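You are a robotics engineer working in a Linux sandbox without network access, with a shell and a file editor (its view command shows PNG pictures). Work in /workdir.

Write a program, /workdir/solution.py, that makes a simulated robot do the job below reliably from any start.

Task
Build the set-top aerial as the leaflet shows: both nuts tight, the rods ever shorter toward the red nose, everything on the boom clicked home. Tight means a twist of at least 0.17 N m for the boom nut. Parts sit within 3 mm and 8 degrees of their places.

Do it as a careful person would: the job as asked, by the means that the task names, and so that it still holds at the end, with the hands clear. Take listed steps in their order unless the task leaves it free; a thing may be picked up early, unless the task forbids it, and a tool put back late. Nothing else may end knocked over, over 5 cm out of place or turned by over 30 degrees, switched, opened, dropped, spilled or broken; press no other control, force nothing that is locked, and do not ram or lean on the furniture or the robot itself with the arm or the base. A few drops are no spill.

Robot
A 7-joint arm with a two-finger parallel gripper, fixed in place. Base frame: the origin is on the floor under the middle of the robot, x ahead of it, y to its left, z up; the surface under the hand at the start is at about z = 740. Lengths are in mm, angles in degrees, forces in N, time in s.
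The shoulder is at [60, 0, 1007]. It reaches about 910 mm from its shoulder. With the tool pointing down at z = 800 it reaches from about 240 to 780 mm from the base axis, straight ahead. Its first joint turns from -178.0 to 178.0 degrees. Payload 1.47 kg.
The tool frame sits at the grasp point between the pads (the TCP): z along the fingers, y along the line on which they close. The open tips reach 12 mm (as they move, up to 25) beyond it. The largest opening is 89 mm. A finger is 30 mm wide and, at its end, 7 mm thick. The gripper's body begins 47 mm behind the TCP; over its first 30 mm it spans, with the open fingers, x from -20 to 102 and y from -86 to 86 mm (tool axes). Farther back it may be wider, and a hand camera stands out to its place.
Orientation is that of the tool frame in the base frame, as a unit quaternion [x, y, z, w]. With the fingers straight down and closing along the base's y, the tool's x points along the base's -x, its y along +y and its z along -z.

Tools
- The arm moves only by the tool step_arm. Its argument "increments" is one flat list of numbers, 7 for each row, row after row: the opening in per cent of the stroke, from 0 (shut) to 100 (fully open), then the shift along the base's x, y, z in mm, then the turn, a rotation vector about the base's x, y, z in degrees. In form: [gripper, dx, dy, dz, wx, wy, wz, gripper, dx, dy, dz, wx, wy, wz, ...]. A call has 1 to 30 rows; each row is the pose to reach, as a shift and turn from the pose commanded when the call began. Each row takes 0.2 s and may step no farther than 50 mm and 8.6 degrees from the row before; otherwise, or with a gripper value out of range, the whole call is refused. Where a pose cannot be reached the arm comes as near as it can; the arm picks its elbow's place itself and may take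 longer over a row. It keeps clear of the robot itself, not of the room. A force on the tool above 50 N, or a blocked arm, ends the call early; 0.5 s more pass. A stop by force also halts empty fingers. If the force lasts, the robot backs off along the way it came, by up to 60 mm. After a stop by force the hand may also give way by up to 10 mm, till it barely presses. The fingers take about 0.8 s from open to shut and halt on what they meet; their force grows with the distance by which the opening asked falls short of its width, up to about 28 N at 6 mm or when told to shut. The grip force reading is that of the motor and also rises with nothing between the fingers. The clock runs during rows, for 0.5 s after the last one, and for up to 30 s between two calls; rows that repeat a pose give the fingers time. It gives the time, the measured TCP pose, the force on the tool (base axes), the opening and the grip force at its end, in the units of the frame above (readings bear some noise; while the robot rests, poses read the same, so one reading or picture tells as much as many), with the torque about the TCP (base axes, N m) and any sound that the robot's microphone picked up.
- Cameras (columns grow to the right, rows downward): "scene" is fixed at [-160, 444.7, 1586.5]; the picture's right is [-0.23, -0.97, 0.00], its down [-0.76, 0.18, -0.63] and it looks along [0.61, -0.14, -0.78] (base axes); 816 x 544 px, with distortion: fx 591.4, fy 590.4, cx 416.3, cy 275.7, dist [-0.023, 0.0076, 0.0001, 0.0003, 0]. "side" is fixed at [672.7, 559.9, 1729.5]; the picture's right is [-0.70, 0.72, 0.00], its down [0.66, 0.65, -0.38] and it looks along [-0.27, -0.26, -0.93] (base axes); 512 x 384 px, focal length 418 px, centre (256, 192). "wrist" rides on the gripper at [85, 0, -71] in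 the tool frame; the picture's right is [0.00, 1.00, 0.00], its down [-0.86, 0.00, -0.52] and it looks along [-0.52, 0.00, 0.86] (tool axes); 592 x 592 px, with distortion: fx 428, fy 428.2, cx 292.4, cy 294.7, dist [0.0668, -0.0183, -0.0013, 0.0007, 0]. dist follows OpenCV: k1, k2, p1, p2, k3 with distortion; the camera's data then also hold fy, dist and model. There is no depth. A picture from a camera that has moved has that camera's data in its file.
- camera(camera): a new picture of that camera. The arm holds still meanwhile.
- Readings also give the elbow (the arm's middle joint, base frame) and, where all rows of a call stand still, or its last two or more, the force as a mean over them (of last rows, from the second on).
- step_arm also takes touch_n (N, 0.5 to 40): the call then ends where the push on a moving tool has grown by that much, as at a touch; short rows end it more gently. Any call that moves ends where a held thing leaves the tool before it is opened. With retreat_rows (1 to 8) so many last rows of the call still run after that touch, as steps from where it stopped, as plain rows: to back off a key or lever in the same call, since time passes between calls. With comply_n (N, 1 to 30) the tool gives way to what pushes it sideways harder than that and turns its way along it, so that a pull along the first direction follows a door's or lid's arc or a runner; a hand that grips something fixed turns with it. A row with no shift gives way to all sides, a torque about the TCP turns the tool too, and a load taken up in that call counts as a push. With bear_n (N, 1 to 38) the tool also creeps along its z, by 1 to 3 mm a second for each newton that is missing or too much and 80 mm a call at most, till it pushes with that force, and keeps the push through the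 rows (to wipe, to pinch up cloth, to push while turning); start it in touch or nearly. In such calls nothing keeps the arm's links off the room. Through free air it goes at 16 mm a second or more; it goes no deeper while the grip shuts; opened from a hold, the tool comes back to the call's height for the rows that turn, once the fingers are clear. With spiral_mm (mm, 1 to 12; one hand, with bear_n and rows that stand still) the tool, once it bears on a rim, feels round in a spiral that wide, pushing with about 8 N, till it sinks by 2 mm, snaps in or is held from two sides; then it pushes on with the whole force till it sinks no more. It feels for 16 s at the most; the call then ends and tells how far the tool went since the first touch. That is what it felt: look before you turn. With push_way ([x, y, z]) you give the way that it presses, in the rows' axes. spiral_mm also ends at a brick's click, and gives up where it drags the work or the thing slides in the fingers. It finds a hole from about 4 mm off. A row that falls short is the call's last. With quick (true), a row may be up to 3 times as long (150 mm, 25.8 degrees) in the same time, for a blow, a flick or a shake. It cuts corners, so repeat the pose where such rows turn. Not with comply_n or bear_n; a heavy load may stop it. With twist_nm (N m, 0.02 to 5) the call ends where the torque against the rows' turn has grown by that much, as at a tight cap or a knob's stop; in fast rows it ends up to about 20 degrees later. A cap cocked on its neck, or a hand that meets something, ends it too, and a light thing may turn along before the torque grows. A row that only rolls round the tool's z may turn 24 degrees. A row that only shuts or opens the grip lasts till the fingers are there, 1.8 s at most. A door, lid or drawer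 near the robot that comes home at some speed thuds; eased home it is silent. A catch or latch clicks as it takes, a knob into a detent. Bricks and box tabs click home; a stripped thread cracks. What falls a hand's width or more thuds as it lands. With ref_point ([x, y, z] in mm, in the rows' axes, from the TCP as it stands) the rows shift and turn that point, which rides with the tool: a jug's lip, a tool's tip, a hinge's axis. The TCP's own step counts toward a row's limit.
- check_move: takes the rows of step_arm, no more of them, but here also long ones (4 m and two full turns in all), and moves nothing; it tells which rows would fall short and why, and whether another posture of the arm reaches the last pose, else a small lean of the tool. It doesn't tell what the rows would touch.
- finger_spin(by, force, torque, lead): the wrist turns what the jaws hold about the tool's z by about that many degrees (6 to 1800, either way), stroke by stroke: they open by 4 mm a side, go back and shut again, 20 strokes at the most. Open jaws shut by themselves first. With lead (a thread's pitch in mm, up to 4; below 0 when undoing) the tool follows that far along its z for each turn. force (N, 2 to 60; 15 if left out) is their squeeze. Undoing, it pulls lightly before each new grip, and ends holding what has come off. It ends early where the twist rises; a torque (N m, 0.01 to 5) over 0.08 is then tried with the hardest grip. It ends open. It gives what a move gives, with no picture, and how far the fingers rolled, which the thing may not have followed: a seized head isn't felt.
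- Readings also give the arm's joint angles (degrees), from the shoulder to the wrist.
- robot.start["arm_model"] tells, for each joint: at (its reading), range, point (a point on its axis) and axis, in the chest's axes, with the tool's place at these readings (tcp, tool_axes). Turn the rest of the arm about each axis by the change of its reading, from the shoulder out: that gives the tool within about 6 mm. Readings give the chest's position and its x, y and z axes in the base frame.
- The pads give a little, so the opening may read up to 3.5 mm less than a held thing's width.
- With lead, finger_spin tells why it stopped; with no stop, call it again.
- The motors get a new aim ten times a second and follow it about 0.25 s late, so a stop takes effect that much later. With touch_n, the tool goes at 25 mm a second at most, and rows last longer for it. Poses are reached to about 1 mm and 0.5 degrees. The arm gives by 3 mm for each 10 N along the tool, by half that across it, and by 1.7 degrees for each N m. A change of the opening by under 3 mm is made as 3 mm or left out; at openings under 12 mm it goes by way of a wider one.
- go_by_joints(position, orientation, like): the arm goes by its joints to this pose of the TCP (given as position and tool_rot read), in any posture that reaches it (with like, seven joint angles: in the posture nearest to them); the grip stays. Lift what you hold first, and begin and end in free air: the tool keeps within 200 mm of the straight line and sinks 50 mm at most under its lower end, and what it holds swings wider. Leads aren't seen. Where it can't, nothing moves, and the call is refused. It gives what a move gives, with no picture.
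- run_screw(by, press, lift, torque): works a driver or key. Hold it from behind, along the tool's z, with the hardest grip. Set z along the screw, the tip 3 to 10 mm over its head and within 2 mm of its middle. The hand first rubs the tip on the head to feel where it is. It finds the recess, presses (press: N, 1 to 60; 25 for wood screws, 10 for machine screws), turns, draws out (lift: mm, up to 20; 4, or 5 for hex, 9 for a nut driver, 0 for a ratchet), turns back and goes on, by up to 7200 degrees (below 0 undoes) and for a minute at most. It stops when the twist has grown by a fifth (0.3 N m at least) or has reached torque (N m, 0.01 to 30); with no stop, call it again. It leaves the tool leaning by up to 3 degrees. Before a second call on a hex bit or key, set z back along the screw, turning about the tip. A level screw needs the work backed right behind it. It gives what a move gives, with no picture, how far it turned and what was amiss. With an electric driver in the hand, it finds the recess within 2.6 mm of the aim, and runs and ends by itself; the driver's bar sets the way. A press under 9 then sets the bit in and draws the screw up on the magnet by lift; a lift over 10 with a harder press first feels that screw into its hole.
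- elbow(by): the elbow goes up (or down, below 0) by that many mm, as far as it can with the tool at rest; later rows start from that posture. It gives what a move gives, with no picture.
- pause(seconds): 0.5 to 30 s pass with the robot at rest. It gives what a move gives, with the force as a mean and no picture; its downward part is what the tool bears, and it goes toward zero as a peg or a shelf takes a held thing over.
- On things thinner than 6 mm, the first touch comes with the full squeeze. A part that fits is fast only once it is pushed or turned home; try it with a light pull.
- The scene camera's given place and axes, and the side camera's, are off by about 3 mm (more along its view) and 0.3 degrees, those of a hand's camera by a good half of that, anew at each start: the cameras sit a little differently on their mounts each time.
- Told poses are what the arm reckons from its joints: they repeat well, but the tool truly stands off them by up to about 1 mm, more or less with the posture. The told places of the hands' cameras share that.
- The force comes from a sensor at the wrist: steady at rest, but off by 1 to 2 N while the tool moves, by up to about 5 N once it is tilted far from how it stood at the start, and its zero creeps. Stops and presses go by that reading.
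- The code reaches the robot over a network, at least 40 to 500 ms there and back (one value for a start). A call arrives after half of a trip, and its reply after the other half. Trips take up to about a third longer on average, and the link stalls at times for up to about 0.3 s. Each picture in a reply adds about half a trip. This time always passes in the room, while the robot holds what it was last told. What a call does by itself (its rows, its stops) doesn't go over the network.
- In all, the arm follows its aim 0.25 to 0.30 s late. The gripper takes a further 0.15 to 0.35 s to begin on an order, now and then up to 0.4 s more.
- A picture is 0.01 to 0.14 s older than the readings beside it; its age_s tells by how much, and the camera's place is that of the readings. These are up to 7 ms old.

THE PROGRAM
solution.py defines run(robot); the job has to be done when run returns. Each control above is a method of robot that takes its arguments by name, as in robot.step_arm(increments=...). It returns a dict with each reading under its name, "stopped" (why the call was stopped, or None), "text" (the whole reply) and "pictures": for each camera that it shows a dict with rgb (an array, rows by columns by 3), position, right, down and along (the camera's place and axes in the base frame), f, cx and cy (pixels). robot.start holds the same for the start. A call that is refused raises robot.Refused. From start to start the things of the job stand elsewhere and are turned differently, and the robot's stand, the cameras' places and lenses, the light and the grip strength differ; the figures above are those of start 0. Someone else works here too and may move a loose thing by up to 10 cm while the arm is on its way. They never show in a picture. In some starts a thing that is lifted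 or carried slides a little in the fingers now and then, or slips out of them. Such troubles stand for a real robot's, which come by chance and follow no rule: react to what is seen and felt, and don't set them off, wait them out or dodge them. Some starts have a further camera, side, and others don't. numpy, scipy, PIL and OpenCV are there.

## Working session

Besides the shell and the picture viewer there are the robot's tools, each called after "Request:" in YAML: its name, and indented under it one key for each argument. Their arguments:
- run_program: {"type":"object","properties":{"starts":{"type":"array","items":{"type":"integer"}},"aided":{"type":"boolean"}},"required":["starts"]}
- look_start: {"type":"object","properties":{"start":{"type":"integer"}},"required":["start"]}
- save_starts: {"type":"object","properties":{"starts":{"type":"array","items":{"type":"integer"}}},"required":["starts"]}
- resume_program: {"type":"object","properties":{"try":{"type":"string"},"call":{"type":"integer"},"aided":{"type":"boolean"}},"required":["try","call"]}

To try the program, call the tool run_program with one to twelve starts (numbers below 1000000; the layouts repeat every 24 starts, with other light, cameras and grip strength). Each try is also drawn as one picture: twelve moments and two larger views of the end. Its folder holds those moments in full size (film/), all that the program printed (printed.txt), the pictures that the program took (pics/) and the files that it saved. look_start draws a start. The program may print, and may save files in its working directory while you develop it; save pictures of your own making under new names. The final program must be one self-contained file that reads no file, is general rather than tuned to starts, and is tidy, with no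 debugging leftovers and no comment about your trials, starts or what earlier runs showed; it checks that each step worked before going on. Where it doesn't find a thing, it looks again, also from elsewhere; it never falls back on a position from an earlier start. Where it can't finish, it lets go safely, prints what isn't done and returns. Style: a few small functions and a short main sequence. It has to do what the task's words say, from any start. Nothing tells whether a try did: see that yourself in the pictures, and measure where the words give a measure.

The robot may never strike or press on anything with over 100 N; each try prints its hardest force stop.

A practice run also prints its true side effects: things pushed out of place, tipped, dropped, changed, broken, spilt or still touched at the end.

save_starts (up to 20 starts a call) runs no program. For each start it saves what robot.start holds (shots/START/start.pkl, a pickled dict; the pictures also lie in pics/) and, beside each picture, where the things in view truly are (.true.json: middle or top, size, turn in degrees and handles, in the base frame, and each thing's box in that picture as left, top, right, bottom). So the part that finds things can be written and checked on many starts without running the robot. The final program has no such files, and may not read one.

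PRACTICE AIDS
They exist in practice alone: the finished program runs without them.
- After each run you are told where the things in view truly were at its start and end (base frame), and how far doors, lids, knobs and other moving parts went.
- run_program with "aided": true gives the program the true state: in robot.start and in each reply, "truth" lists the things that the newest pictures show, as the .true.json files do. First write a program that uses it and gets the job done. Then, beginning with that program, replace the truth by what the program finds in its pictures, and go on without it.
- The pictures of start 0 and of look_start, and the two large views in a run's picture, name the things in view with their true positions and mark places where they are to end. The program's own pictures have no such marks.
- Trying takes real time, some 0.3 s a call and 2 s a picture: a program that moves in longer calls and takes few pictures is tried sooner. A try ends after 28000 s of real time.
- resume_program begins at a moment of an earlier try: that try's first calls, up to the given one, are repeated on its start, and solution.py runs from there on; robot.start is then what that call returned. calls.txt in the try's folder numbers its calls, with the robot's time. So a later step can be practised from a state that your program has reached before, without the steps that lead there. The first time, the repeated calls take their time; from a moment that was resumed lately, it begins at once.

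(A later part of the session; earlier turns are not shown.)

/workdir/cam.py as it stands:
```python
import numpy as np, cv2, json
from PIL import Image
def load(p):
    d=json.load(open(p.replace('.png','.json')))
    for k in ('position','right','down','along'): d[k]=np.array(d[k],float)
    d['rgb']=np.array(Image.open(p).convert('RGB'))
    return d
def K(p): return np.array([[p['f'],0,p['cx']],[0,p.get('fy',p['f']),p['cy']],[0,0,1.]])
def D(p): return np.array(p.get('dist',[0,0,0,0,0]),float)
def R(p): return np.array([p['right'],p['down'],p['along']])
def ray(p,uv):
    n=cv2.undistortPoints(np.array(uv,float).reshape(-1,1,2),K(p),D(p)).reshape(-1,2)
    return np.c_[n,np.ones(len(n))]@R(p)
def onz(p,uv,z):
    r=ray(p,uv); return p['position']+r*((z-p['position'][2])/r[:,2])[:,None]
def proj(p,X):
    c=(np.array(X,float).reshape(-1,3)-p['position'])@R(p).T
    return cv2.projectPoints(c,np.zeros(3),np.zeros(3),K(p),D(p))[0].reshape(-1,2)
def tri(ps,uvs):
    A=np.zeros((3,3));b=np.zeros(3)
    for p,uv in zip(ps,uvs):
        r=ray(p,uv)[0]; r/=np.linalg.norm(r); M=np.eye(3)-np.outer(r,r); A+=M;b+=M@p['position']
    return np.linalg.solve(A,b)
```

```bash
cd /workdir; cat src/h_plan.py src/i_work.py dev.py
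```

```text
# ---------------------------------------------------------------- grips and places

Grip = collections.namedtuple("Grip", "tool width gap cost")
Grip.__doc__ = "The tool's pose in a part's frame, the width held, the opening to come with, a cost."
ROOM_NEEDED, HOVER = 1.5, 40
LEAFLET_SLOPE = np.radians(57)


def tool_at(anchor, closing, tilt, depth, width):
    """The tool coming from above with its tips so far past an anchor; a tilt lifts the camera."""
    pose, across = shift(anchor), unit(np.cross(Z, closing))
    pose[:3, :3] = np.transpose([across, closing, np.cross(across, closing)])
    return pose @ turn(Y, tilt) @ shift(0, 0, depth - tip_reach(width))


def mounting_grips(name):
    """The grips from straight above that leave the fingers room where the part goes."""
    tips, widths, offsets = {
        "pillar": (22, dict.fromkeys(range(0, 180, 15), 20), (0,)),
        "nut": (4.5, dict.fromkeys(range(0, 180, 15), 24), (0,)),
        "boom": (3, {90: 20}, (0, -25, 25, -45, 45)),
        "box": (18, {90: 33.6}, (0,)),
        "lid": (7.5, {90: 34, 0: 24}, (0,)),
        "reflector": (33, {0: 6.8}, (0,)),
    }.get(name, (16.5, {0: 18}, (0,)))
    return [Grip(tool_at((x, 0, tips), turn(Z, yaw + flip)[:3, 0], 0, 0, width), width, width + spare, abs(x) / 10 + cost)
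            for yaw, width in widths.items() for flip in (0, 180) for x in offsets
            for spare, cost in ((13, 0), (9, 1), (6, 3))]


def bar_holds(part):
    """Anchor, closing way, depth, width and cost of the holds on a bar beside its saddle."""
    pose, end = part.pose, part.shape.high[1] - 14
    level = unit(np.cross(pose[:3, 1], Z))
    heights = (BAR_HEIGHT,) if part.name in RODS else (22.6, 57.6)
    for z, y, side, lean, depth in itertools.product(heights, {34, 46, min(70, end), end}, (1, -1),
                                                     range(-30, 31, 10), (5, 3, 1.5)):
        yield (carry(pose, (0, side * y, z)), turn(pose[:3, 1], lean)[:3, :3] @ level, depth, 6.8,
               abs(lean) / 15 + y / 40 + 5 / depth)


def face_holds(part):
    """The same for the holds across a part's body."""
    shape, pose = part.shape, part.pose
    body = shape.corners[np.abs(shape.corners[:, 1]) < 18]
    low, high = body.min(0), body.max(0)
    for way in [Z, *(circle(X, Y, 24)[:12] if shape.round[0].any() else (X, Y))]:
        width, slant = (high - low)[np.abs(way).argmax()], abs(pose[2, :3] @ way)
        anchor = carry(pose, shape.core + way * (way @ ((low + high) / 2 - shape.core)))
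        if slant < 0.55 and width < 65:
            yield from ((anchor, pose[:3, :3] @ way, depth, width, slant * 6 + 10 / (depth + 3)) for depth in (9, 6, 3, 0))


def moving_grips(part):
    """All sorts of grips on a part as it lies, the plainest first."""
    holds = [*face_holds(part), *(bar_holds(part) if part.shape.high[1] > 50 else ())]
    grips = [Grip(inv(part.pose) @ tool_at(anchor, closing * flip, tilt, depth, width), width, width + spare,
                  cost + abs(tilt) / 12 - spare / 5)
             for anchor, closing, depth, width, cost in holds for flip in (1, -1) for spare in (13, 7)
             for tilt in (0, 15, -15, 30, -30, 45)]
    return sorted(grips, key=lambda grip: grip.cost)


def better_attitudes(part):
    """Rising lists of attitudes to set a part down in: upright, else on its side, else as it is.

    A part left a little short of an attitude tips into it by itself.
    """
    attitude = shift(-part.pose[:3, 3]) @ part.pose
    ups = [attitude[:3, 2] * way for way in ((1, -1) if part.name in EITHER_WAY_UP else (1,))]
    tilt = min(angle(up, Z) for up in ups)
    for short in (0, 8, 15)[:1 if tilt < 30 else 3 if part.name in RODS else 2]:
        yield [turn(unit(np.cross(up, Z)), angle(up, Z) - short) @ attitude for up in ups if angle(up, Z) < 135], 0
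    if tilt > 105:
        for short, fall in ((0, 0), (12, 3), (24, 7)):
            yield [turn(axis * way, tilt - 90 - short) @ attitude for axis in attitude[:3, :2].T for way in (1, -1)
                   if angle((turn(axis * way, tilt - 90) @ attitude)[:3, 2], Z) < 100], fall
    if tilt >= 30:
        yield [attitude], 2


class Room:
    """What the hand and a part in it have to keep clear of."""

    def __init__(self, scene, part, to_come=()):
        self.arm, self.board, self.part, self.ceiling = scene.arm, scene.board, part, scene.ceiling
        self.points = np.concatenate([scene.fixtures, *to_come, *(other.cloud for other in scene.known([part]))])

    def distance(self, shape, pose, points):
        local = carry(inv(pose), points)
        return shape.distances(local[((local > shape.low - 8) & (local < shape.high + 8)).all(1)]).min(initial=8)

    def headroom(self, tool, *gaps):
        """How far the hand stays above the floor and in front of the leaflet behind the board."""
        corners = carry(tool, np.concatenate([hand_shape(gap).corners for gap in gaps]))
        x, y, z = carry(inv(self.board.pose), corners).T
        leaflet = (self.board.half[1] + 15 - y) * np.sin(LEAFLET_SLOPE) + (z - TABLE) * np.cos(LEAFLET_SLOPE)
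        return min((z - self.board.floor(corners)).min(), leaflet[np.abs(x) < 260].min(initial=99))

    def hand_room(self, grip, pose):
        """The room round the hand when it takes the part at this pose; 0 if it can't."""
        tool = pose @ grip.tool
        if self.headroom(tool, grip.gap, grip.width) < ROOM_NEEDED or not self.arm.reaches(tool):
            return 0
        own = self.distance(hand_shape(grip.gap), grip.tool, self.part.shape.cloud)
        return self.distance(hand_shape(grip.gap), tool, self.points) if own > ROOM_NEEDED else 0

    def way_out(self, grip, pose, loaded):
        """Stations that take the hand, with the part or without it, to where it can rise freely."""
        tool, hand = pose @ grip.tool, hand_shape(grip.width if loaded else grip.gap)
        first = shift(Z * 5) @ tool if loaded else tool @ shift(0, 0, -HOVER)
        apart = self.points[self.part.shape.distances(carry(inv(pose), self.points)).min(1) > 2] if loaded else None
        for aside in [0 * X] + [way * far for far in (40, 90) for way in circle(X, Y, 8)]:
            stations = [first, shift(aside) @ first]
            if not self.arm.reaches(stations[1]) or not (top := self.arm.overhead(stations[1], self.ceiling + 30)):
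                continue
            samples = [step for a, b in zip([tool, *stations], [*stations, top[0]]) for step in between(a, b, 12)]
            if all(self.distance(hand, step, self.points) > ROOM_NEEDED
                   and (not loaded or self.distance(self.part.shape, step @ inv(grip.tool), apart) > 0.5)
                   for step in samples):
                return stations
        return None

    def can_take(self, grip, pose):
        return (self.hand_room(grip, pose) > ROOM_NEEDED
                and self.way_out(grip, pose, False) and self.way_out(grip, pose, True))

    def mounting_grip(self, pose, seats):
        """The best grip with which the part can be taken from a pose to one of its seats, or None."""
        if angle(pose[:3, 2], Z) > 12:
            return None
        rated = [(min(room, 5) - grip.cost, grip) for grip in mounting_grips(self.part.name)
                 if (room := self.hand_room(grip, pose)) > ROOM_NEEDED]
        rated.sort(key=lambda pair: -pair[0])
        return next((grip for _, grip in rated if self.can_take(grip, pose)
                     and any(self.arm.reaches(shift(Z * 30) @ seat @ grip.tool) for seat in seats)), None)

    def spots(self):
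        """Free places on the board within easy reach, the roomiest first."""
        grid = self.board.area(-22, 12).reshape(-1, 3)
        radius = np.linalg.norm((grid - self.arm.kinematics.shoulder)[:, :2], axis=1)
        room = cKDTree(self.points[self.points[:, 2] > self.board.top + 2, :2]).query(grid[:, :2])[0]
        rating = (np.minimum(room, 65) + np.minimum(-self.board.overhang(grid), 55)
                  - np.maximum(np.abs(radius - 500) - 100, 0) / 3)
        return distinct(zip(rating[room > 28], grid[room > 28]), 40)[:24]

    def hand_lift(self, grip, attitude):
        """How far the part stays above the floor, in this attitude, when the hand gets down to it."""
        hand = np.r_[hand_shape(grip.gap).corners, hand_shape(grip.width).corners]
        return max(0, carry(attitude, self.part.shape.cloud)[:, 2].min() + ROOM_NEEDED + 0.5
                   - carry(attitude @ grip.tool, hand)[:, 2].min())

    def resting_pose(self, grip, attitudes, seats=()):
        """Where the part, held like this, can be set down in one of the attitudes; or None.

        Upright, it has to be mountable from there; else its top should face away from the robot.
        """
        shape, things = self.part.shape, self.points[self.points[:, 2] > self.board.top + 2]
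        for attitude, spot in itertools.product(attitudes, self.spots):
            height = self.hand_lift(grip, attitude) - carry(attitude, shape.cloud)[:, 2].min()
            laid = shift(*-carry(attitude, shape.core)[:2], height) @ attitude
            upright = angle(laid[:3, 2], Z) < 30
            best = (heading(self.board.pose[:, 0]) - heading(laid[:3, 0]) if upright
                    else self.arm.bearing(spot) - heading(laid[:3, 2]))
            for yaw in sorted(range(-180, 180, 30), key=abs):
                pose = shift(spot) @ turn(Z, best + yaw) @ laid
                if (self.distance(shape, pose, things) > 4 and self.hand_room(grip, pose) > 5
                        and self.can_take(grip, pose)
                        and not (upright and seats and not self.mounting_grip(stood_up(pose), seats))):
                    return pose
        return None

    def grips(self):
        return [grip for grip in moving_grips(self.part)
                if self.headroom(self.part.pose @ grip.tool, grip.gap, grip.width) > ROOM_NEEDED]

    def hems_in(self):
        return not any(self.can_take(grip, self.part.pose) for grip in self.grips)

    def rearrangement(self, seats, later):
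        """A grip, and a pose to set the part down in, that bring it closer to being mountable."""
        takes = functools.cache(lambda k: self.can_take(self.grips[k], self.part.pose))
        for attitudes, fall in better_attitudes(self.part):
            suited = ((k, [a for a in attitudes if self.hand_lift(grip, a) <= fall]) for k, grip in enumerate(self.grips))
            for k, choice in itertools.islice(((k, choice) for k, choice in suited if choice and takes(k)), 6):
                if (pose := later.resting_pose(self.grips[k], choice, seats)) is not None:
                    return self.grips[k], pose
        raise Setback("there is no way to take it")


def stood_up(pose):
    return nudge(pose, np.r_[0, 0, 0, unit(np.cross(pose[:3, 2], Z)) * angle(pose[:3, 2], Z)], pose[:3, 3])


# ---------------------------------------------------------------- building

Step = collections.namedtuple("Step", "name base seat entry")
Step.__doc__ = "A part, what it goes on, its pose there, and how far above that it first meets its guide."
SADDLE_SEAT = BOOM_TOP - 10.7
STEPS = [
    *(Step("pillar", "foot", shift(x, 0, PLATE_TOP), STUD_TOP - PLATE_TOP) for x in STUDS),
    Step("boom", "foot", shift(0, 0, PLATE_TOP + PILLAR_TOP), STUD_TOP - PLATE_TOP - PILLAR_TOP),
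    *(Step("nut", "boom", shift(x, 0, BOOM_TOP), STUD_TOP - PLATE_TOP - PILLAR_TOP - BOOM_TOP) for x in STUDS),
    Step("box", "boom", shift(SEATS["box"], 0, SADDLE_SEAT), 10.7),
    Step("lid", "box", shift(0, 0, 26.1), 6.6),
    *(Step(name, "boom", shift(SEATS[name], 0, SADDLE_SEAT), 10.7) for name in ("reflector", *RODS)),
]
THREAD_PITCH, NUT_TORQUE = 2.0, 0.35


class Builder:
    """Takes parts, moves them and mounts them."""

    def __init__(self, robot):
        self.arm = Arm(robot)
        self.scene = Scene(self.arm)
        self.grip = self.hold = None

    def base_of(self, step):
        return self.scene.named(step.base)[0]

    def seats(self, step):
        """The poses that a part may have when mounted."""
        yaws = {"boom": (0,), "pillar": range(0, 360, 15), "nut": range(0, 360, 15)}.get(step.name, (0, 180))
        return [step.seat @ turn(Z, yaw) for yaw in yaws]

    def locate(self, name):
        """A loose part of this name, looked for anew if its place is in doubt."""
        scene = self.scene
        loose = [part for part in scene.named(name) if not part.mounted]
        if doubted := [part for part in loose if part.doubted or part.pose is None]:
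            scene.search(doubted)
        if not (found := [part for part in loose if part.pose is not None]):
            raise Setback("it is nowhere to be seen")
        return found

    def take(self, part, grip):
        """Looks at a part from close by, grips it and lifts it clear."""
        arm, scene = self.arm, self.scene
        hover, top = Room(scene, part).way_out(grip, part.pose, False)
        arm.opening = opening(grip.gap)
        arm.travel(top, scene.ceiling)
        arm.follow(hover)
        try:
            scene.refresh(part, scene.look())
            tool = part.pose @ grip.tool
            arm.follow(tool @ shift(0, 0, 20 - HOVER), pace=12, touch_n=5)
            arm.move(tool, pace=4, touch_n=4)
            if norm(arm.pose[:3, 3] - tool[:3, 3]) > 2:
                raise Setback("the fingers met something")
            arm.fingers(0)
            NOTE("gripped", part.name, arm.gap, grip.width, (arm.pose - tool)[:3, 3].round(1))
            if not -4 < arm.gap - grip.width < 3:
                raise Setback("the fingers missed it")
        except Setback:
            part.doubted = True
            arm.fingers(grip.gap)
            arm.move(hover, top, pace=20)
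            raise
        way = Room(scene, part).way_out(grip, part.pose, True) or [shift(Z * 5) @ tool]
        miss = carry(inv(arm.pose), tool[:3, 3]) * (1, 0, 1)
        self.grip, self.hold, scene.in_hand = grip, shift(miss) @ inv(grip.tool), part
        self.attitude = shift(-part.pose[:3, 3]) @ part.pose
        arm.load = carry(self.hold, part.shape.corners)
        arm.follow(*way, pace=15)
        if arm.move(shift(Z * 25) @ arm.aim, pace=5, touch_n=6):
            raise Setback("it caught on something")

    def let_go(self, gap):
        arm, part = self.arm, self.scene.in_hand
        part.pose = arm.pose @ self.hold
        arm.fingers(gap)
        self.scene.in_hand, arm.load = None, np.zeros((0, 3))

    def set_down(self, pose):
        """Lowers the held part onto the board and draws the hand away."""
        arm, scene, part = self.arm, self.scene, self.scene.in_hand
        room, tool = Room(scene, part), pose @ self.grip.tool
        near, aside = room.way_out(self.grip, pose, True)
        arm.travel(shift(Z * 30) @ aside, scene.ceiling)
        for station in (aside, near, shift(Z * -1.5) @ tool):
            if arm.move(station, pace=4, touch_n=3):
                break
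        NOTE("set down", part.name, (arm.pose - tool)[:3, 3].round(1), arm.reading["stopped"])
        if arm.pose[2, 3] > tool[2, 3] + 10:
            scene.fixtures = np.r_[scene.fixtures, carry(arm.pose @ self.hold, part.shape.cloud)]
            raise Setback("something is in the way")
        self.let_go(self.grip.gap)
        arm.follow(*room.way_out(self.grip, pose, False), pace=10)
        part.flat = angle(pose[:3, 2], Z) < 30
        part.doubted = angle(pose[:3, 2], Z) > 3 or norm(part.pose[:3, 3] - pose[:3, 3]) > 4
        part.pose = part.pose if part.doubted else shift(Z * (scene.board.top - pose[2, 3])) @ stood_up(pose)

    def rearrange(self, part, seats, to_come=()):
        """Moves a part that can't be mounted from where it lies, and rights it if it can."""
        grip, pose = Room(self.scene, part).rearrangement(seats, Room(self.scene, part, to_come))
        NOTE("rearrange", part.name, round(angle(part.pose[:3, 2], Z)), round(angle(pose[:3, 2], Z)), "lean", round(angle((part.pose @ grip.tool)[:3, 2], -Z)), round(angle((pose @ grip.tool)[:3, 2], -Z)), grip[1:], grip.tool[:3, 3].round(), carry(inv(self.scene.board.pose), pose[:3, 3]).round())
        self.take(part, grip)
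        self.set_down(pose)

    def recover(self):
        """After a setback: notes where a part fell, or puts down the one that is still held."""
        arm, scene, part = self.arm, self.scene, self.scene.in_hand
        for _ in range(3):
            if not scene.in_hand:
                return
            arm.rows([arm.pose] * 4)
            if arm.gap < self.grip.width - 5:
                self.let_go(30)
                part.pose, part.doubted = shift(Z * (scene.board.top - part.place[2])) @ part.pose, True
                return
            with contextlib.suppress(Setback):
                self.grip = self.grip._replace(tool=inv(self.hold))
                if (pose := Room(scene, part).resting_pose(self.grip, [self.attitude])) is not None:
                    self.set_down(pose)

    def line_up(self, step, seat):
        """Measures the held part and its base in one picture; gives the tool's pose at the seat."""
        arm, scene, base = self.arm, self.scene, self.base_of(step)
        for _ in range(3):
            view = scene.look()
            self.hold = scene.measure_hold(self.hold, view)
            scene.refresh(base, view)
            home = base.pose @ seat @ inv(self.hold)
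            above = shift(Z * (step.entry + SIGHT)) @ home
            if norm(above[:3, 3] - arm.pose[:3, 3]) < 3 and norm(turn_between(arm.pose, above)) < 1.5:
                break
            arm.follow(above)
        return home

    def lower(self, step, home, feel):
        """Lowers the held part over its guide; tells how far it stays above its seat."""
        arm, entry = self.arm, shift(Z * (step.entry + 3)) @ home
        arm.follow(entry, pace=5, touch_n=4)
        miss = np.r_[entry[:2, 3] - arm.pose[:2, 3], 0, turn_between(arm.pose, entry)]
        NOTE("miss", miss.round(2))
        if norm(miss) > 0.5:
            arm.move(nudge(arm.aim, 0.7 * miss, arm.aim[:3, 3]))
        for trial in range(3):
            arm.move(shift(Z * (home[2, 3] - 3 - arm.aim[2, 3])) @ arm.aim, pace=3, touch_n=3)
            left = arm.pose[2, 3] - home[2, 3]
            NOTE("lowered", step.name, round(left, 1), (arm.pose - home)[:2, 3].round(2), arm.force)
            if left < feel:
                break
            if trial == 1:
                arm.rows([arm.aim] * 5, bear_n=8, spiral_mm=3)
                NOTE("spiral", arm.reading["stopped"], arm.reading.get("the tool went since the first touch"))
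                arm.move(arm.pose)
        return left

    def press_home(self, rest):
        """Presses straight down till the part snaps in; tells whether it is fast."""
        arm = self.arm
        arm.sounds.clear()
        for _ in range(12):
            push = arm.force - rest
            if {"snap", "click"} & set(arm.sounds) or push[2] > 30:
                break
            arm.rows([shift(0.3 * push[0], 0.3 * push[1], -3) @ arm.aim] * 2)
        NOTE("pressed", arm.sounds, push.round(1), arm.pose[:3, 3])
        arm.move(arm.pose, pace=4)
        if {"snap", "click"} & set(arm.sounds):
            return True
        return self.holds_fast(rest)

    def holds_fast(self, rest):
        """Tries the held part with a light pull."""
        arm, start = self.arm, self.arm.pose
        while arm.aim[2, 3] < start[2, 3] + 4 and (arm.force - rest)[2] > -2.5:
            arm.rows([shift(Z) @ arm.aim] * 2)
        fast = (arm.force - rest)[2] < -2.5 and arm.pose[2, 3] < start[2, 3] + 1.5
        NOTE("pull", fast, arm.force - rest, arm.pose[2, 3] - start[2, 3])
        arm.move(start)
        return fast

    def start_thread(self, rest):
        """Turns the nut most of a turn onto its stud; tells whether the thread has caught."""
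        arm, start = self.arm, self.arm.aim
        stud = (arm.pose @ self.hold)[:3, 3]
        arm.move(*(nudge(start, np.r_[0, 0, -1 - THREAD_PITCH * degrees / 360, 0, 0, -degrees], stud)
                   for degrees in range(0, 281, 40)), twist_nm=0.25)
        NOTE("thread", arm.reading["stopped"], arm.force, arm.pose[:3, 3] - start[:3, 3])
        arm.move(arm.pose)
        return self.holds_fast(rest)

    def tighten(self, nut):
        """Spins a nut down its stud till the twist rises."""
        arm = self.arm
        for _ in range(5):
            arm.follow(shift(nut.pose[:3, 3] + Z * (6 + tip_reach(24))) @ down(heading(-arm.pose[:3, 0])), pace=4, touch_n=5)
            reading = arm.call("finger_spin", by=900, force=15, torque=NUT_TORQUE, lead=0.1)
            NOTE("spin", reading["fingers rolled"], reading["stopped"], reading["position"], arm.sounds)
            if "twist" in (reading["stopped"] or ""):
                return
        raise Setback("the nut does not get tight")

    def mount(self, step, part, grip):
        """Brings a part to its seat and fastens it there."""
        arm, scene, base = self.arm, self.scene, self.base_of(step)
        self.take(part, grip)
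        wrist = -135 if step.name == "nut" else 0
        joints = [arm.kinematics.solve(shift(Z * 30) @ base.pose @ seat @ grip.tool) for seat in self.seats(step)]
        seat = self.seats(step)[np.argmin([999 if q is None else abs(q[6] - wrist) for q in joints])]
        arm.travel(shift(Z * (step.entry + SIGHT)) @ base.pose @ seat @ inv(self.hold), scene.ceiling)
        for _ in range(4):
            home, rest = self.line_up(step, seat), arm.force
            if step.name == "nut":
                done = self.lower(step, home, step.entry - 1.2) < step.entry - 1.2 and self.start_thread(rest)
            else:
                done = self.lower(step, home, 2.5) < 2.5 and (step.base == "foot" or self.press_home(rest))
            if done:
                break
            arm.follow(shift(Z * (home[2, 3] + step.entry + SIGHT - arm.aim[2, 3])) @ arm.aim, pace=8)
            arm.travel(shift(Z * (step.entry + SIGHT)) @ home, 0)
        else:
            raise Setback("it does not go on")
        NOTE("home", step.name, (arm.pose - home)[:3, 3].round(2))
        self.let_go(grip.width + (3.5 if step.name in RODS else 9))
        part.pose, part.mounted, part.flat = base.pose @ seat, True, True
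        if step.name == "nut":
            self.tighten(part)
        arm.follow(shift(Z * HOVER) @ arm.aim, pace=10)
        view = scene.look()
        pose, score = fit(part.shape, part.pose, [view], (2, 2, 3, 1, 3, 3), CLOSE, scene.near(part.place, [part]))
        NOTE("check", step.name, round(score, 2), (pose - part.pose)[:3, 3].round(2), turn_between(part.pose, pose).round(1), arm.sounds)

    def carry_out(self, step):
        """Does one step of the leaflet, with new tries after setbacks."""
        for _ in range(12):
            try:
                parts = self.locate(step.name)
                seats = [self.base_of(step).pose @ seat for seat in self.seats(step)]
                for part in parts:
                    if grip := Room(self.scene, part).mounting_grip(part.pose, seats):
                        return self.mount(step, part, grip)
                self.rearrange(parts[0], seats)
            except Setback as setback:
                trouble = setback
                NOTE("SETBACK", step.name, setback, self.arm.reading["stopped"])
                self.recover()
        raise Setback(f"the {step.name} could not be mounted")


SIGHT = 24


def run(robot):
    builder = Builder(robot)
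    builder.scene.survey()
    foot = builder.scene.named("foot")[0]
    if foot.pose[:3, 0] @ builder.scene.board.pose[:3, 0] < 0:
        foot.pose = foot.pose @ turn(Z, 180)
    HOOK(builder)
    for step in STEPS:
        builder.carry_out(step)
import glob,os,sys,time,json
for _f in sorted(glob.glob('/workdir/src/[a-y]_*.py')): exec(compile(open(_f).read(),_f,'exec'))
_log=open('log.txt','w')
def log(*a):
    print(*a,file=_log,flush=True)
def say(arm,tag):
    r=arm.reading
    t=[l for l in r['text'].split('\n') if not l.startswith(('chest','elbow','joint','tool_rot','position','clock','force:','wrist_t','finger_'))]
    log(tag,r['position'],'F',r['force'],'T',r['wrist_torque'],'gap',r['finger_gap'],r['finger_force'],' | '.join(t),[k for k in r if k not in ('stopped','text','clock','position','tool_rot','force','wrist_torque','finger_gap','finger_force','joint angles','elbow','chest position','chest axes','pictures','truth')])
import pickle
_B=[None]; _T=time.time()
def NOTE(*a):
    b=_B[0]
    log(f"[{b.arm.reading['clock'] if b else 0:.0f}|{_N[0]}]",*a)
_N=[0]
def _count(robot):
    class R:
        start=robot.start; Refused=robot.Refused
        def __getattr__(s,k):
            f=getattr(robot,k)
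            def g(**kw):
                _N[0]+=1; return f(**kw)
            return g
    return R()
def HOOK(b):
    _B[0]=b; S=b.scene
    log('he',S.mounting[:3,3].round(2),turn_between(np.eye(4),S.mounting).round(2),'top',S.board.top,S.board.half,len(S.fixtures))
    log(' '.join(f"{p.name}:{p.score:.2f}{'' if p.flat else '*'}/{angle(p.pose[:3,2],Z):.0f}" if p.pose is not None else p.name+':NONE' for p in S.parts))
    pickle.dump(dict(parts=[(p.name,p.pose,p.flat) for p in S.parts],board=S.board.__dict__,fixtures=S.fixtures,mounting=S.mounting,tone=S.tone),open('scene.pkl','wb'))
_run=run
def run(robot):
    try: _run(_count(robot))
    except Exception:
        import traceback; log(traceback.format_exc())
    log('real',time.time()-_T)
```

View /workdir/start0/pics/000_scene.png

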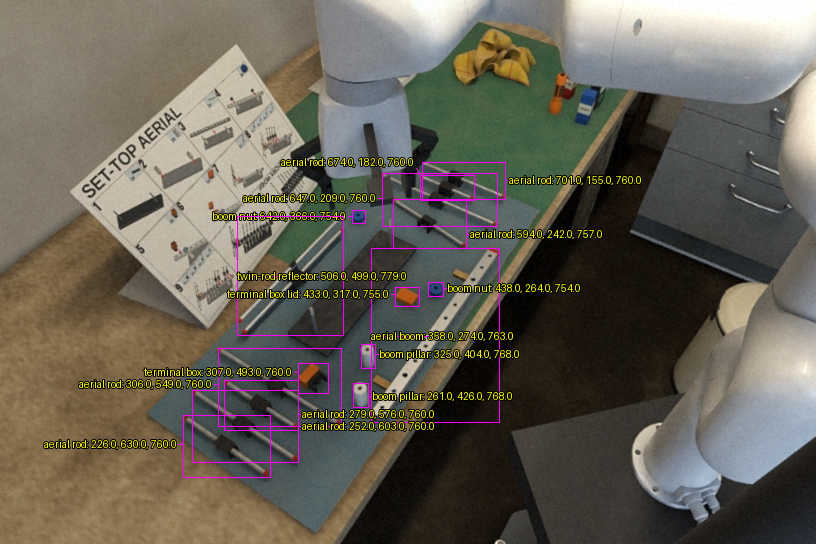

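```bash
cd /workdir; sed 's/array//g; s/np.float64//g' runs/013_start48/log.txt | cut -c1-230 | head -120; cat off.py; cat tab.txt | head -40
```

```text
[0|45] board 0.30909166052992987
he [ 1.24 -1.2   0.85] [-0.1  -0.04  0.09] top 748.3090916605299 [360.62445068 164.40232849] 768
foot:0.48/0 boom:0.54/0 reflector:0.62/0 rod 260:0.68/0 rod 240:0.62/0 rod 220:0.69/0 rod 200:0.64/0 rod 180:0.61/90 rod 160:0.64/0 rod 140:0.65/0 rod 120:0.65/0 box:0.55/90 lid:0.76/0 nut:0.83*/128 nut:0.66/0 pillar:0.61/0 pillar
[134|50] refresh pillar 0.88 [-0.01 -0.08  0.03] [-0.   -0.   -0.02]
[139|53] gripped pillar 20.1 20 [-0.3 -0.1 -0.2]
[148|60] hold pillar (0.58, ([-0.79, -0.22,  0.01]), ([-0., -0., -0.])) (0.69, ([-1.45, -0.2 ,  1.12]), ([-0. ,  0.9,  0. ]))
[148|60] refresh foot 0.46 [ 0.15  0.08 -0.05] [-0.   -0.   -0.01]
[150|61] miss [-0.96  0.85  0.   -0.24 -0.03  0.19]
[152|63] lowered pillar 67.1 [-0.44 -0.15] [-0.5 -0.4  0. ]
[153|64] lowered pillar 67.8 [-0.04  0.35] [-0.5 -0.4  0.7]
[160|65] spiral stopped in row 5: it sank and bears again, or is held from two sides; the commanded pose is now the measured one [-0.9, -1.1, -67.4]
[161|66] lowered pillar 0.5 [-0.84 -0.55] [-0.7 -0.4  0.7]
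[161|66] home pillar [-0.84 -0.55  0.51]
[164|69] check pillar 0.96 [-0.04  0.04  0.82] [-0.2  0.  -0. ] []
[169|73] refresh pillar 0.97 [-0.09  0.13  0.02] [-0.   -0.   -0.07]
[174|76] gripped pillar 20.1 20 [ 0.  -0.   0.1]
[180|81] hold pillar (0.58, ([-0.55, -0.16,  0.12]), ([ 0., -0., -0.])) (0.63, ([-1.31, -0.2 ,  1.42]), ([-0. ,  1.4,  0. ]))
[180|81] refresh foot 0.53 [-0.23 -0.01 -0.05] [0.   0.   0.05]
[181|83] hold pillar (0.64, ([-0.04, -0.01,  0.07]), ([-0., -0., -0.])) (0.64, ([-0.12, -0.  ,  0.18]), ([-0.,  0., -0.]))
[181|83] refresh foot 0.53 [ 0.06 -0.07 -0.06] [ 0.    0.   -0.01]
[184|84] miss [0.04 0.26 0.   0.07 0.19 0.06]
[185|85] lowered pillar 67.1 [-0.44 -0.06] [-0.7 -0.1  0.7]
[186|86] lowered pillar 67.1 [-0.44 -0.06] [-0.7 -0.2  0.4]
[194|87] spiral stopped in row 5: it sank and bears again, or is held from two sides; the commanded pose is now the measured one [-2.5, -2.0, -67.9]
[195|88] lowered pillar -1.0 [-2.64 -1.36] [-0.9 -0.6  0.5]
[195|88] home pillar [-2.64 -1.36 -1.04]
[198|91] check pillar 0.97 [ 0.19 -0.1   0.61] [-0.2  0.1  0. ] []
[205|95] refresh boom 0.93 [-0.1   0.29  0.09] [-0.   -0.   -0.07]
[211|98] gripped boom 20.1 20 [ 0.3  0.4 -0.3]
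[216|102] SETBACK boom the hand was stopped on its way stopped in row 5: the held thing left the tool; the commanded pose is now the measured one
[246|118] refresh boom 0.41 [0.21 0.3  0.1 ] [ 0.18  0.09 -0.04]
[252|121] gripped boom 14.8 20 [ 1.  -0.6  0.8]
[255|123] SETBACK boom the fingers missed it None
[283|137] refresh boom 0.92 [-0.29 -0.25  0.36] [-0.01 -0.01 -0.07]
[288|140] gripped boom 20.1 20 [0.  0.4 0.1]
[296|147] hold boom (0.75, ([ 0.46, -0.18, -0.21]), ([-0. , -0.1,  0. ])) (0.87, ([ 0.86, -0.14, -0.6 ]), ([-0. ,  0.1,  0.1]))
[296|147] refresh foot 0.84 [ 0.02  0.02 -0.02] [ 0.    0.   -0.21]
[298|148] miss [ 0.16 -0.26  0.    0.3   0.06  0.04]
[299|149] lowered boom 27.6 [-0.66  0.36] [-0.6 -0.4 -1.4]
[302|150] lowered boom 1.4 [ 0.14 -0.34] [-0.5  0.  -1. ]
[302|150] home boom [ 0.14 -0.34  1.36]
[305|153] check boom 0.88 [0.6  0.34 1.14] [-0.  -0.  -0.1] []
[309|156] refresh nut 0.82 [0.01 0.07 0.  ] [ 0.   -0.   -0.03]
[315|160] SETBACK nut the fingers met something None
[340|171] refresh nut 0.82 [-0.46 -0.27 -0.  ] [ 0.   -0.   -0.03]
[345|174] gripped nut 24.0 24 [-0.4  0.4 -0.2]
[355|181] hold nut (0.82, ([-0.39, -0.27, -0.09]), ([0., 0., 0.])) (0.8, ([ 0.13, -0.26, -0.53]), ([0. , 0.9, 0. ]))
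[355|181] refresh boom 0.91 [0.68 0.17 0.26] [ 0.    0.   -0.11]
[357|182] miss [-0.28 -0.07  0.   -0.14  0.22  0.17]
[358|183] lowered nut 14.0 [ 0.08 -0.13] [-0.7 -0.7  0.1]
[359|184] lowered nut 14.1 [ 0.18 -0.03] [-0.7 -0.6  0.1]
[363|185] spiral stopped in row 5: it sank and bears again, or is held from two sides; the commanded pose is now the measured one [-0.8, -0.9, -8.8]
[364|186] lowered nut 5.2 [-0.72 -0.93] [ 0.1 -0.6 -0.2]
[373|188] thread None [-3.4 -0.4  3.3] [-0.3  0.3 -1. ]
[376|191] pull True [ 0.8  1.3 -5. ] 0.0
[377|192] home nut [-1.02 -0.43  4.19]
[440|195] spin 900.0 None [391.9, 478.4, 845.9] []
[502|197] spin 900.0 None [392.3, 478.8, 846.0] []
[528|199] spin 122.0 the twist at the wrist rose to the torque asked for [391.8, 478.4, 846.7] []
[530|201] check nut 0.77 [-0.78 -0.44  0.1 ] [ 0.  -0.4 -0.1] []
[530|201] rearrange nut 128 90 lean 2 38 ((25.0), (38.0), (0.904531683048821)) [-20.   0.  -7.] [ -54. -114.  761.]
[535|204] refresh nut 0.18 [-1.27 -0.94  0.13] [0.04 0.01 0.11]
[537|205] SETBACK nut the nut is not where it was None
[559|215] rearrange nut 179 102 lean 15 62 ((25.0), (38.0), (2.0572314248789714)) [  0.   7. -16.] [ -59. -107.  766.]
[566|218] refresh nut 0.88 [-0.18  0.15 -0.06] [ 0.01  0.05 -0.01]
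[571|221] gripped nut 24.5 25.0 [-0.4  0.4  0.2]
[584|228] set down nut [ 0.1  0.6 -1.6] None
[611|239] rearrange nut 179 102 lean 15 62 ((25.0), (38.0), (2.0391222249947893)) [  7.   0. -16.] [ -59. -107.  766.]
[616|242] refresh nut 0.83 [-0.81  0.11  0.16] [0.25 0.05 0.02]
[621|245] gripped nut 0.0 25.0 [ 0.1  0.4 -0.3]
[624|247] SETBACK nut the fingers missed it None
[652|259] refresh nut 0.81 [-0.59 -0.3   0.01] [ 0.   -0.   -0.05]
[657|262] gripped nut 24.8 24 [-0.2  0.4 -0.3]
[666|269] hold nut (0.9, ([-0.77, -0.13, -0.04]), ([-0.,  0., -0.])) (0.9, ([-0.3 , -0.15, -0.39]), ([-0. ,  1.3,  0. ]))
[666|269] refresh boom 0.0 [ 0.05 -0.03  0.08] [-0.   -0.   -0.03]
[666|269] SETBACK nut the boom is not where it was None
[677|274] set down nut [-0.1 -0.2 -0.2] stopped in row 2: the force on the tool changed by as much as was asked; the commanded pose now lies on the row's line, as far along as the tool got
[684|280] refresh nut 0.82 [ 1.03  0.27 -0.02] [ 0.   -0.    0.01]
[689|283] gripped nut 24.8 24 [ 0.5 -0.2 -0. ]
[697|288] hold nut (0.89, ([-1.07, -0.16, -0.16]), ([-0.,  0.,  0.])) (0.89, ([-0.59, -0.19, -0.57]), ([-0.,  1.,  0.]))
[697|288] refresh boom 0.0 [ 0.16 -0.07  0.08] [-0.   -0.   -0.01]
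[697|288] SETBACK nut the boom is not where it was None
[708|293] set down nut [ 0.3 -0.3  0.1] stopped in row 2: the force on the tool changed by as much as was asked; the commanded pose now lies on the row's line, as far along as the tool got
[715|299] refresh nut 0.79 [ 1.71  0.01 -0.02] [ 0.   -0.    0.01]
[720|302] gripped nut 24.8 24 [ 0.3  0.5 -0.5]
[728|307] hold nut (0.9, ([-0.99, -0.1 , -0.04]), ([-0.,  0., -0.])) (0.9, ([-0.78, -0.11, -0.15]), ([-0. ,  0.9, -0. ]))
[728|307] refresh boom 0.0 [0.1  0.22 0.08] [-0.   -0.   -0.02]
[728|307] SETBACK nut the boom is not where it was None
[740|312] set down nut [-0.1 -0.1 -0.5] stopped in row 2: the force on the tool changed by as much as was asked; the commanded pose now lies on the row's line, as far along as the tool got
[746|318] refresh nut 0.78 [ 1.23  0.54 -0.04] [ 0.   -0.    0.07]
[752|321] gripped nut 24.8 24 [-0.3  0.3 -0.1]
[761|326] hold nut (0.9, ([-1.17, -0.15, -0.04]), ([-0.,  0.,  0.])) (0.91, ([-0.8 , -0.17, -0.26]), ([-0. ,  1.5,  0. ]))
[761|326] refresh boom 0.0 [ 0.02 -0.09  0.08] [-0.   -0.   -0.03]
[761|326] SETBACK nut the boom is not where it was None
[773|331] set down nut [ 0.1  0.1 -0.5] stopped in row 2: the force on the tool changed by as much as was asked; the commanded pose now lies on the row's line, as far along as the tool got
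[780|337] refresh nut 0.8 [ 1.3   0.49 -0.02] [ 0.   -0.    0.01]
[785|340] gripped nut 24.8 24 [-0.4 -0.1  0.1]
[793|345] hold nut (0.9, ([-1.15, -0.17, -0.05]), ([ 0.,  0., -0.])) (0.92, ([-1.  , -0.16, -0.11]), ([-0. ,  1.2,  0. ]))
[793|345] refresh boom 0.0 [ 0.39 -0.    0.07] [-0.   -0.   -0.01]
[793|345] SETBACK nut the boom is not where it was None
[804|350] set down nut [-0.7  0.6 -0.3] None
[811|356] refresh nut 0.79 [ 0.76  1.02 -0.04] [ 0.   -0.    0.07]
[816|359] gripped nut 24.0 24 [-0.4 -0.2  0.4]
[825|364] hold nut (0.8, ([-1.47, -0.28, -0.12]), ([0., 0., 0.])) (0.83, ([-1.59, -0.23,  0.1 ]), ([-0. ,  0.9,  0. ]))
[825|364] refresh boom 0.0 [-0.08  0.    0.08] [-0.   -0.    0.01]
[825|364] SETBACK nut the boom is not where it was None
[837|369] set down nut [-0.1  1.  -0.1] stopped in row 2: the force on the tool changed by as much as was asked; the commanded pose now lies on the row's line, as far along as the tool got
[844|375] refresh nut 0.85 [ 1.27  1.21 -0.03] [ 0.   -0.    0.01]
[850|378] gripped nut 23.1 24 [ 0.4 -0.6 -0.7]
[858|383] hold nut (0.9, ([-0.65, -0.22,  0.08]), ([-0.,  0., -0.])) (0.97, ([-0.38, -0.21, -0.02]), ([ 0. ,  1.8, -0. ]))
[858|383] refresh boom 0.0 [ 0.25 -0.01  0.07] [-0.   -0.   -0.01]
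[858|383] SETBACK nut the boom is not where it was None
[869|388] set down nut [ 0.2 -1.  -1.7] None
[875|394] refresh nut 0.82 [ 1.26 -0.61 -0.03] [ 0.   -0.    0.05]
[881|397] gripped nut 23.1 24 [-0.6 -0.2 -1.1]
[889|402] hold nut (0.95, ([-1.11, -0.23, -0.17]), ([-0.,  0., -0.])) (0.93, ([-0.54, -0.26, -0.66]), ([-0. ,  1.1,  0. ]))
[889|402] refresh boom 0.0 [0.15 0.08 0.07] [-0.   -0.   -0.03]
[889|402] SETBACK nut the boom is not where it was None
[900|407] set down nut [ 0.  -0.3 -2.4] None
[906|413] refresh nut 0.82 [ 1.09  0.4  -0.03] [ 0.   -0.    0.05]
import glob,json,sys,time,pickle
from cam import load
from PIL import Image
for _f in sorted(glob.glob('/workdir/src/[a-y]_*.py')): exec(compile(open(_f).read(),_f,'exec'))
NAMES={'aerial boom':'boom','boom pillar':'pillar','boom nut':'nut','twin-rod reflector':'reflector','terminal box':'box','terminal box lid':'lid'}
def nm(t): return NAMES.get(t['name']) or 'rod %d'%t['size'][1]
def truth(k): return [dict(t,nm=nm(t)) for t in json.load(open(f'/workdir/shots/{k%24}/pics/000_scene.true.json'))['things']]
def views_of(run,n=None):
    vs=[View(load(f),Shape(finger_solids(89))) for f in sorted(glob.glob(run+'/pics/*wrist.png'))[:n]]
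    tone=vs[0].board_tone()
    for v in vs: v.balance(tone)
    return vs
def draw(v,shape,T,size=300,half=40):
    c=v.pixels(carry(T,shape.middle)); h=half*428/norm(v.eye-T[:3,3]); s=size/2/h
    M=np.array([[s,0,size/2-s*c[0]],[0,s,size/2-s*c[1]]]); im=cv2.warpAffine((255*(v.rgb/255)**.7).astype('uint8'),M,(size,size),flags=cv2.INTER_CUBIC)
    m=match_edges(v,shape,T,2)
    if m:
        for p,a in zip(v.pixels(m[0]),m[4]): cv2.circle(im,tuple(int(x) for x in (p*s+M[:,2]).round()),1,(0,255,0) if a==a else (255,255,0),-1)
    return im
== 0 [379.5, 375.8, 1071.0] [0.0, 1.0, 0.0, 0.0] [48.6, 2.8, 1.1, 96.6, -0.1, 80.7, -130.3] ['scene', 'wrist', 'side'] [-0.1, -0.0, 1006.9] [60.0, 0.0, 0.0] 16
   aerial boom        [358, 274, 763] [384, 21, 14] -45.0 0 [756.0, 770.0] 
   aerial rod         [647, 209, 760] [18, 260, 25] -45.0 0 [748.0, 773.0] 
   aerial rod         [306, 549, 760] [18, 240, 25] -45.0 0 [748.0, 773.0] 
   aerial rod         [701, 155, 760] [18, 220, 25] -45.0 0 [748.0, 773.0] 
   aerial rod         [252, 603, 760] [18, 200, 25] -45.0 0 [748.0, 773.0] 
   aerial rod         [594, 242, 757] [18, 180, 25] -57.0 90 [748.0, 766.0] 
   aerial rod         [226, 630, 760] [18, 160, 25] -45.0 0 [748.0, 773.0] 
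   aerial rod         [279, 576, 760] [18, 140, 25] -45.0 0 [748.0, 773.0] 
   aerial rod         [674, 182, 760] [18, 120, 25] -45.0 0 [748.0, 773.0] 
   boom nut           [642, 366, 754] [23, 23, 13] -160.0 0 [748.0, 761.0] 
   boom nut           [438, 264, 754] [23, 23, 13] -132.0 0 [748.0, 761.0] 
   boom pillar        [261, 426, 768] [18, 18, 40] 43.0 0 [748.0, 788.0] 
   boom pillar        [325, 404, 768] [18, 18, 40] 44.0 0 [748.0, 788.0] 
   terminal box       [307, 493, 760] [24, 34, 33] -138.0 90 [748.0, 772.0] 
   terminal box lid   [433, 317, 755] [24, 34, 14] -45.0 0 [748.0, 762.0] 
   twin-rod reflector [506, 499, 779] [18, 270, 63] 45.0 0 [748.0, 811.0] 
== 1 [408.3, 344.4, 1026.1] [0.0, 1.0, 0.001, 0.0] [43.0, 2.1, 1.7, 104.7, 0.0, 73.1, -135.3] ['scene', 'wrist', 'side'] [0.1, -0.0, 1007.0] [60.0, 0.0, 0.0] 16
   aerial boom        [402, 329, 763] [384, 21, 14] -45.0 0 [756.0, 770.0] 
   aerial rod         [682, 244, 760] [18, 260, 25] -45.0 0 [748.0, 773.0] 
   aerial rod         [342, 585, 760] [18, 240, 25] -45.0 0 [748.0, 773.0] 
   aerial rod         [736, 190, 760] [18, 220, 25] -45.0 0 [748.0, 773.0] 
   aerial rod         [288, 639, 760] [18, 200, 25] -45.0 0 [748.0, 773.0] 
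   aerial rod         [655, 271, 760] [18, 180, 25] -45.0 0 [748.0, 773.0] 
   aerial rod         [185, 592, 757] [18, 160, 25] -43.0 90 [748.0, 766.0] 
   aerial rod         [315, 612, 760] [18, 140, 25] -45.0 0 [748.0, 773.0] 
   aerial rod         [709, 217, 760] [18, 120, 25] -45.0 0 [748.0, 773.0] 
   boom nut           [511, 295, 754] [23, 23, 13] -10.0 0 [748.0, 761.0] 
   boom nut           [733, 368, 754] [23, 23, 13] 52.0 0 [748.0, 761.0] 
   boom pillar        [225, 518, 768] [18, 18, 40] -100.0 0 [748.0, 788.0] 
   boom pillar        [402, 438, 768] [18, 18, 40] -20.0 0 [748.0, 788.0] 
   terminal box       [438, 226, 758] [24, 34, 33] -108.0 100 [740.0, 776.0] 
   terminal box lid   [468, 352, 755] [24, 34, 14] -45.0 0 [748.0, 762.0] 
   twin-rod reflector [541, 534, 779] [18, 270, 63] 45.0 0 [748.0, 811.0] 
== 2 [401.7, 351.8, 1044.3] [0.0, 1.0, 0.0, 0.0] [44.4, 2.1, 1.5, 101.7, -0.1, 76.2, -134.1] ['scene', 'wrist', 'side'] [0.0, 0.1, 1007.0] [60.0, 0.0, 0.0] 16
   aerial boom        [402, 400, 763] [384, 21, 14] -45.0 0 [756.0, 770.0] 
   aerial rod         [682, 315, 760] [18, 260, 25] -45.0 0 [748.0, 773.0] 
   aerial rod         [342, 655, 760] [18, 240, 25] -45.0 0 [748.0, 773.0] 
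   aerial rod         [736, 261, 760] [18, 220, 25] -45.0 0 [748.0, 773.0] 
   aerial rod         [288, 709, 760] [18, 200, 25] -45.0 0 [748.0, 773.0] 
```

```bash
cd /workdir; cat mont.py cam.py td.py; ls runs/013_start48/pics | tr '\n' ' ' | cut -c1-1500; python3 - <<'E'
from PIL import Image
import glob
fs=['060','081','147','181','269','201']
ims=[Image.open(f'/workdir/runs/013_start48/pics/{f}_wrist.png') for f in fs]
W=Image.new('RGB',(592*3,592*2))
for i,im in enumerate(ims): W.paste(im,(592*(i%3),592*(i//3)))
W.save('/workdir/v/m1.png')
E
```

```text
import sys,glob
from PIL import Image, ImageDraw
import numpy as np
def mont(files,out,crop=None,size=400,cols=4,gamma=0.6,rot=0):
    W=Image.new('RGB',(size*cols,size*((len(files)+cols-1)//cols)))
    for i,f in enumerate(files):
        a=Image.open(f).convert('RGB')
        if crop: a=a.crop(crop)
        a=a.resize((size,int(size*a.size[1]/a.size[0])),Image.LANCZOS).rotate(rot)
        a=Image.fromarray((255*(np.array(a)/255.)**gamma).astype('uint8'))
        ImageDraw.Draw(a).text((3,3),f.split('/')[-1],fill=(255,255,0))
        W.paste(a,((i%cols)*size,(i//cols)*size))
    W.save(out)
import numpy as np, cv2, json
from PIL import Image
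def load(p):
    d=json.load(open(p.replace('.png','.json')))
    for k in ('position','right','down','along'): d[k]=np.array(d[k],float)
    d['rgb']=np.array(Image.open(p).convert('RGB'))
    return d
def K(p): return np.array([[p['f'],0,p['cx']],[0,p.get('fy',p['f']),p['cy']],[0,0,1.]])
def D(p): return np.array(p.get('dist',[0,0,0,0,0]),float)
def R(p): return np.array([p['right'],p['down'],p['along']])
def ray(p,uv):
    n=cv2.undistortPoints(np.array(uv,float).reshape(-1,1,2),K(p),D(p)).reshape(-1,2)
    return np.c_[n,np.ones(len(n))]@R(p)
def onz(p,uv,z):
    r=ray(p,uv); return p['position']+r*((z-p['position'][2])/r[:,2])[:,None]
def proj(p,X):
    c=(np.array(X,float).reshape(-1,3)-p['position'])@R(p).T
    return cv2.projectPoints(c,np.zeros(3),np.zeros(3),K(p),D(p))[0].reshape(-1,2)
def tri(ps,uvs):
    A=np.zeros((3,3));b=np.zeros(3)
    for p,uv in zip(ps,uvs):
        r=ray(p,uv)[0]; r/=np.linalg.norm(r); M=np.eye(3)-np.outer(r,r); A+=M;b+=M@p['position']
    return np.linalg.solve(A,b)
exec(open('off.py').read())
def report(S,T):
    for p in S.parts:
        tr=[x for x in T if x['nm']==p.name]
        if p.pose is None: print(f'  {p.name} MISSING {p.score:.2f}',[x['centre'] for x in tr]); continue
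        m=carry(p.pose,p.shape.middle+(X*0)); tilt=angle(p.pose[:3,2],Z)
        if not tr: print(f'  {p.name} {p.score:.2f} {p.flat}',p.pose[:3,3].round(1),round(heading(p.pose[:,0]),1)); continue
        x=min(tr,key=lambda x:norm(m-x['centre'])); e=m-x['centre']
        if p.name=='pillar': tilt=min(tilt,180-tilt)
        bad=norm(e)>2.5 or abs(tilt-x['tilt'])>8
        if bad or '-v' in sys.argv: print(f'  {p.name} {p.score:.2f} flat {p.flat} err',e.round(1),f'tilt {tilt:.0f}/{x["tilt"]}','BAD' if bad else '')
    print('  scores',' '.join(f'{p.score:.2f}' for p in S.parts))
if __name__=='__main__':
  for run in [a for a in sys.argv[1:] if a[0]!='-']:
    k=int(run.split('start')[1]); vs=views_of(run); t=time.time(); S=Scene(None); S.board=Board(vs,748)
    S.detect(S.parts,vs); print(run,round(time.time()-t,1)); print('  first ',' '.join(f'{p.score:.2f}' for p in S.parts))
    S.calibrate(vs); print('  he',S.mounting[:3,3].round(2),turn_between(np.eye(4),S.mounting).round(2),round(time.time()-t,1))
    S.detect(S.parts,vs); report(S,truth(k))
000_scene.json 000_scene.png 000_side.json 000_side.png 000_wrist.json 000_wrist.png 003_wrist.json 003_wrist.png 006_wrist.json 006_wrist.png 008_wrist.json 008_wrist.png 011_wrist.json 011_wrist.png 015_wrist.json 015_wrist.png 017_wrist.json 017_wrist.png 021_wrist.json 021_wrist.png 024_wrist.json 024_wrist.png 028_wrist.json 028_wrist.png 032_wrist.json 032_wrist.png 039_wrist.json 039_wrist.png 041_wrist.json 041_wrist.png 045_wrist.json 045_wrist.png 048_wrist.json 048_wrist.png 055_wrist.json 055_wrist.png 065_wrist.json 065_wrist.png 077_wrist.json 077_wrist.png 087_wrist.json 087_wrist.png 092_wrist.json 092_wrist.png 101_wrist.json 101_wrist.png 103_wrist.json 103_wrist.png 112_wrist.json 112_wrist.png 117_wrist.json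 117_wrist.png 130_wrist.json 130_wrist.png 134_wrist.json 134_wrist.png 138_wrist.json 138_wrist.png 143_wrist.json 143_wrist.png 152_wrist.json 152_wrist.png 155_wrist.json 155_wrist.png 160_wrist.json 160_wrist.png 164_wrist.json 164_wrist.png 175_wrist.json 175_wrist.png 182_wrist.json 182_wrist.png 185_wrist.json 185_wrist.png 192_wrist.json 192_wrist.png 196_wrist.json 196_wrist.png 198_wrist.json 198_wrist.png 201_wrist.json 201_wrist.png 212_wrist.json 212_wrist.png 236_wrist.json 236_wrist.png 239_wrist.json 239_wrist.png 245_wrist.json 245_wrist.png 248_wrist.json 248_wrist.png 251_wrist.json 251_wrist.png 254_wrist.json 254_wrist.png 271_wrist.json 271_wrist.png 274_wrist.json 274_wrist.png 276_wrist.json 276_wrist.png 279_wrist.json 279_wrisTraceback (most recent call last):
  File "<stdin>", line 4, in <module>
    fp = builtins.open(filename, "rb")
FileNotFoundError: [Errno 2] No such file or directory: '/workdir/runs/013_start48/pics/060_wrist.png'
```

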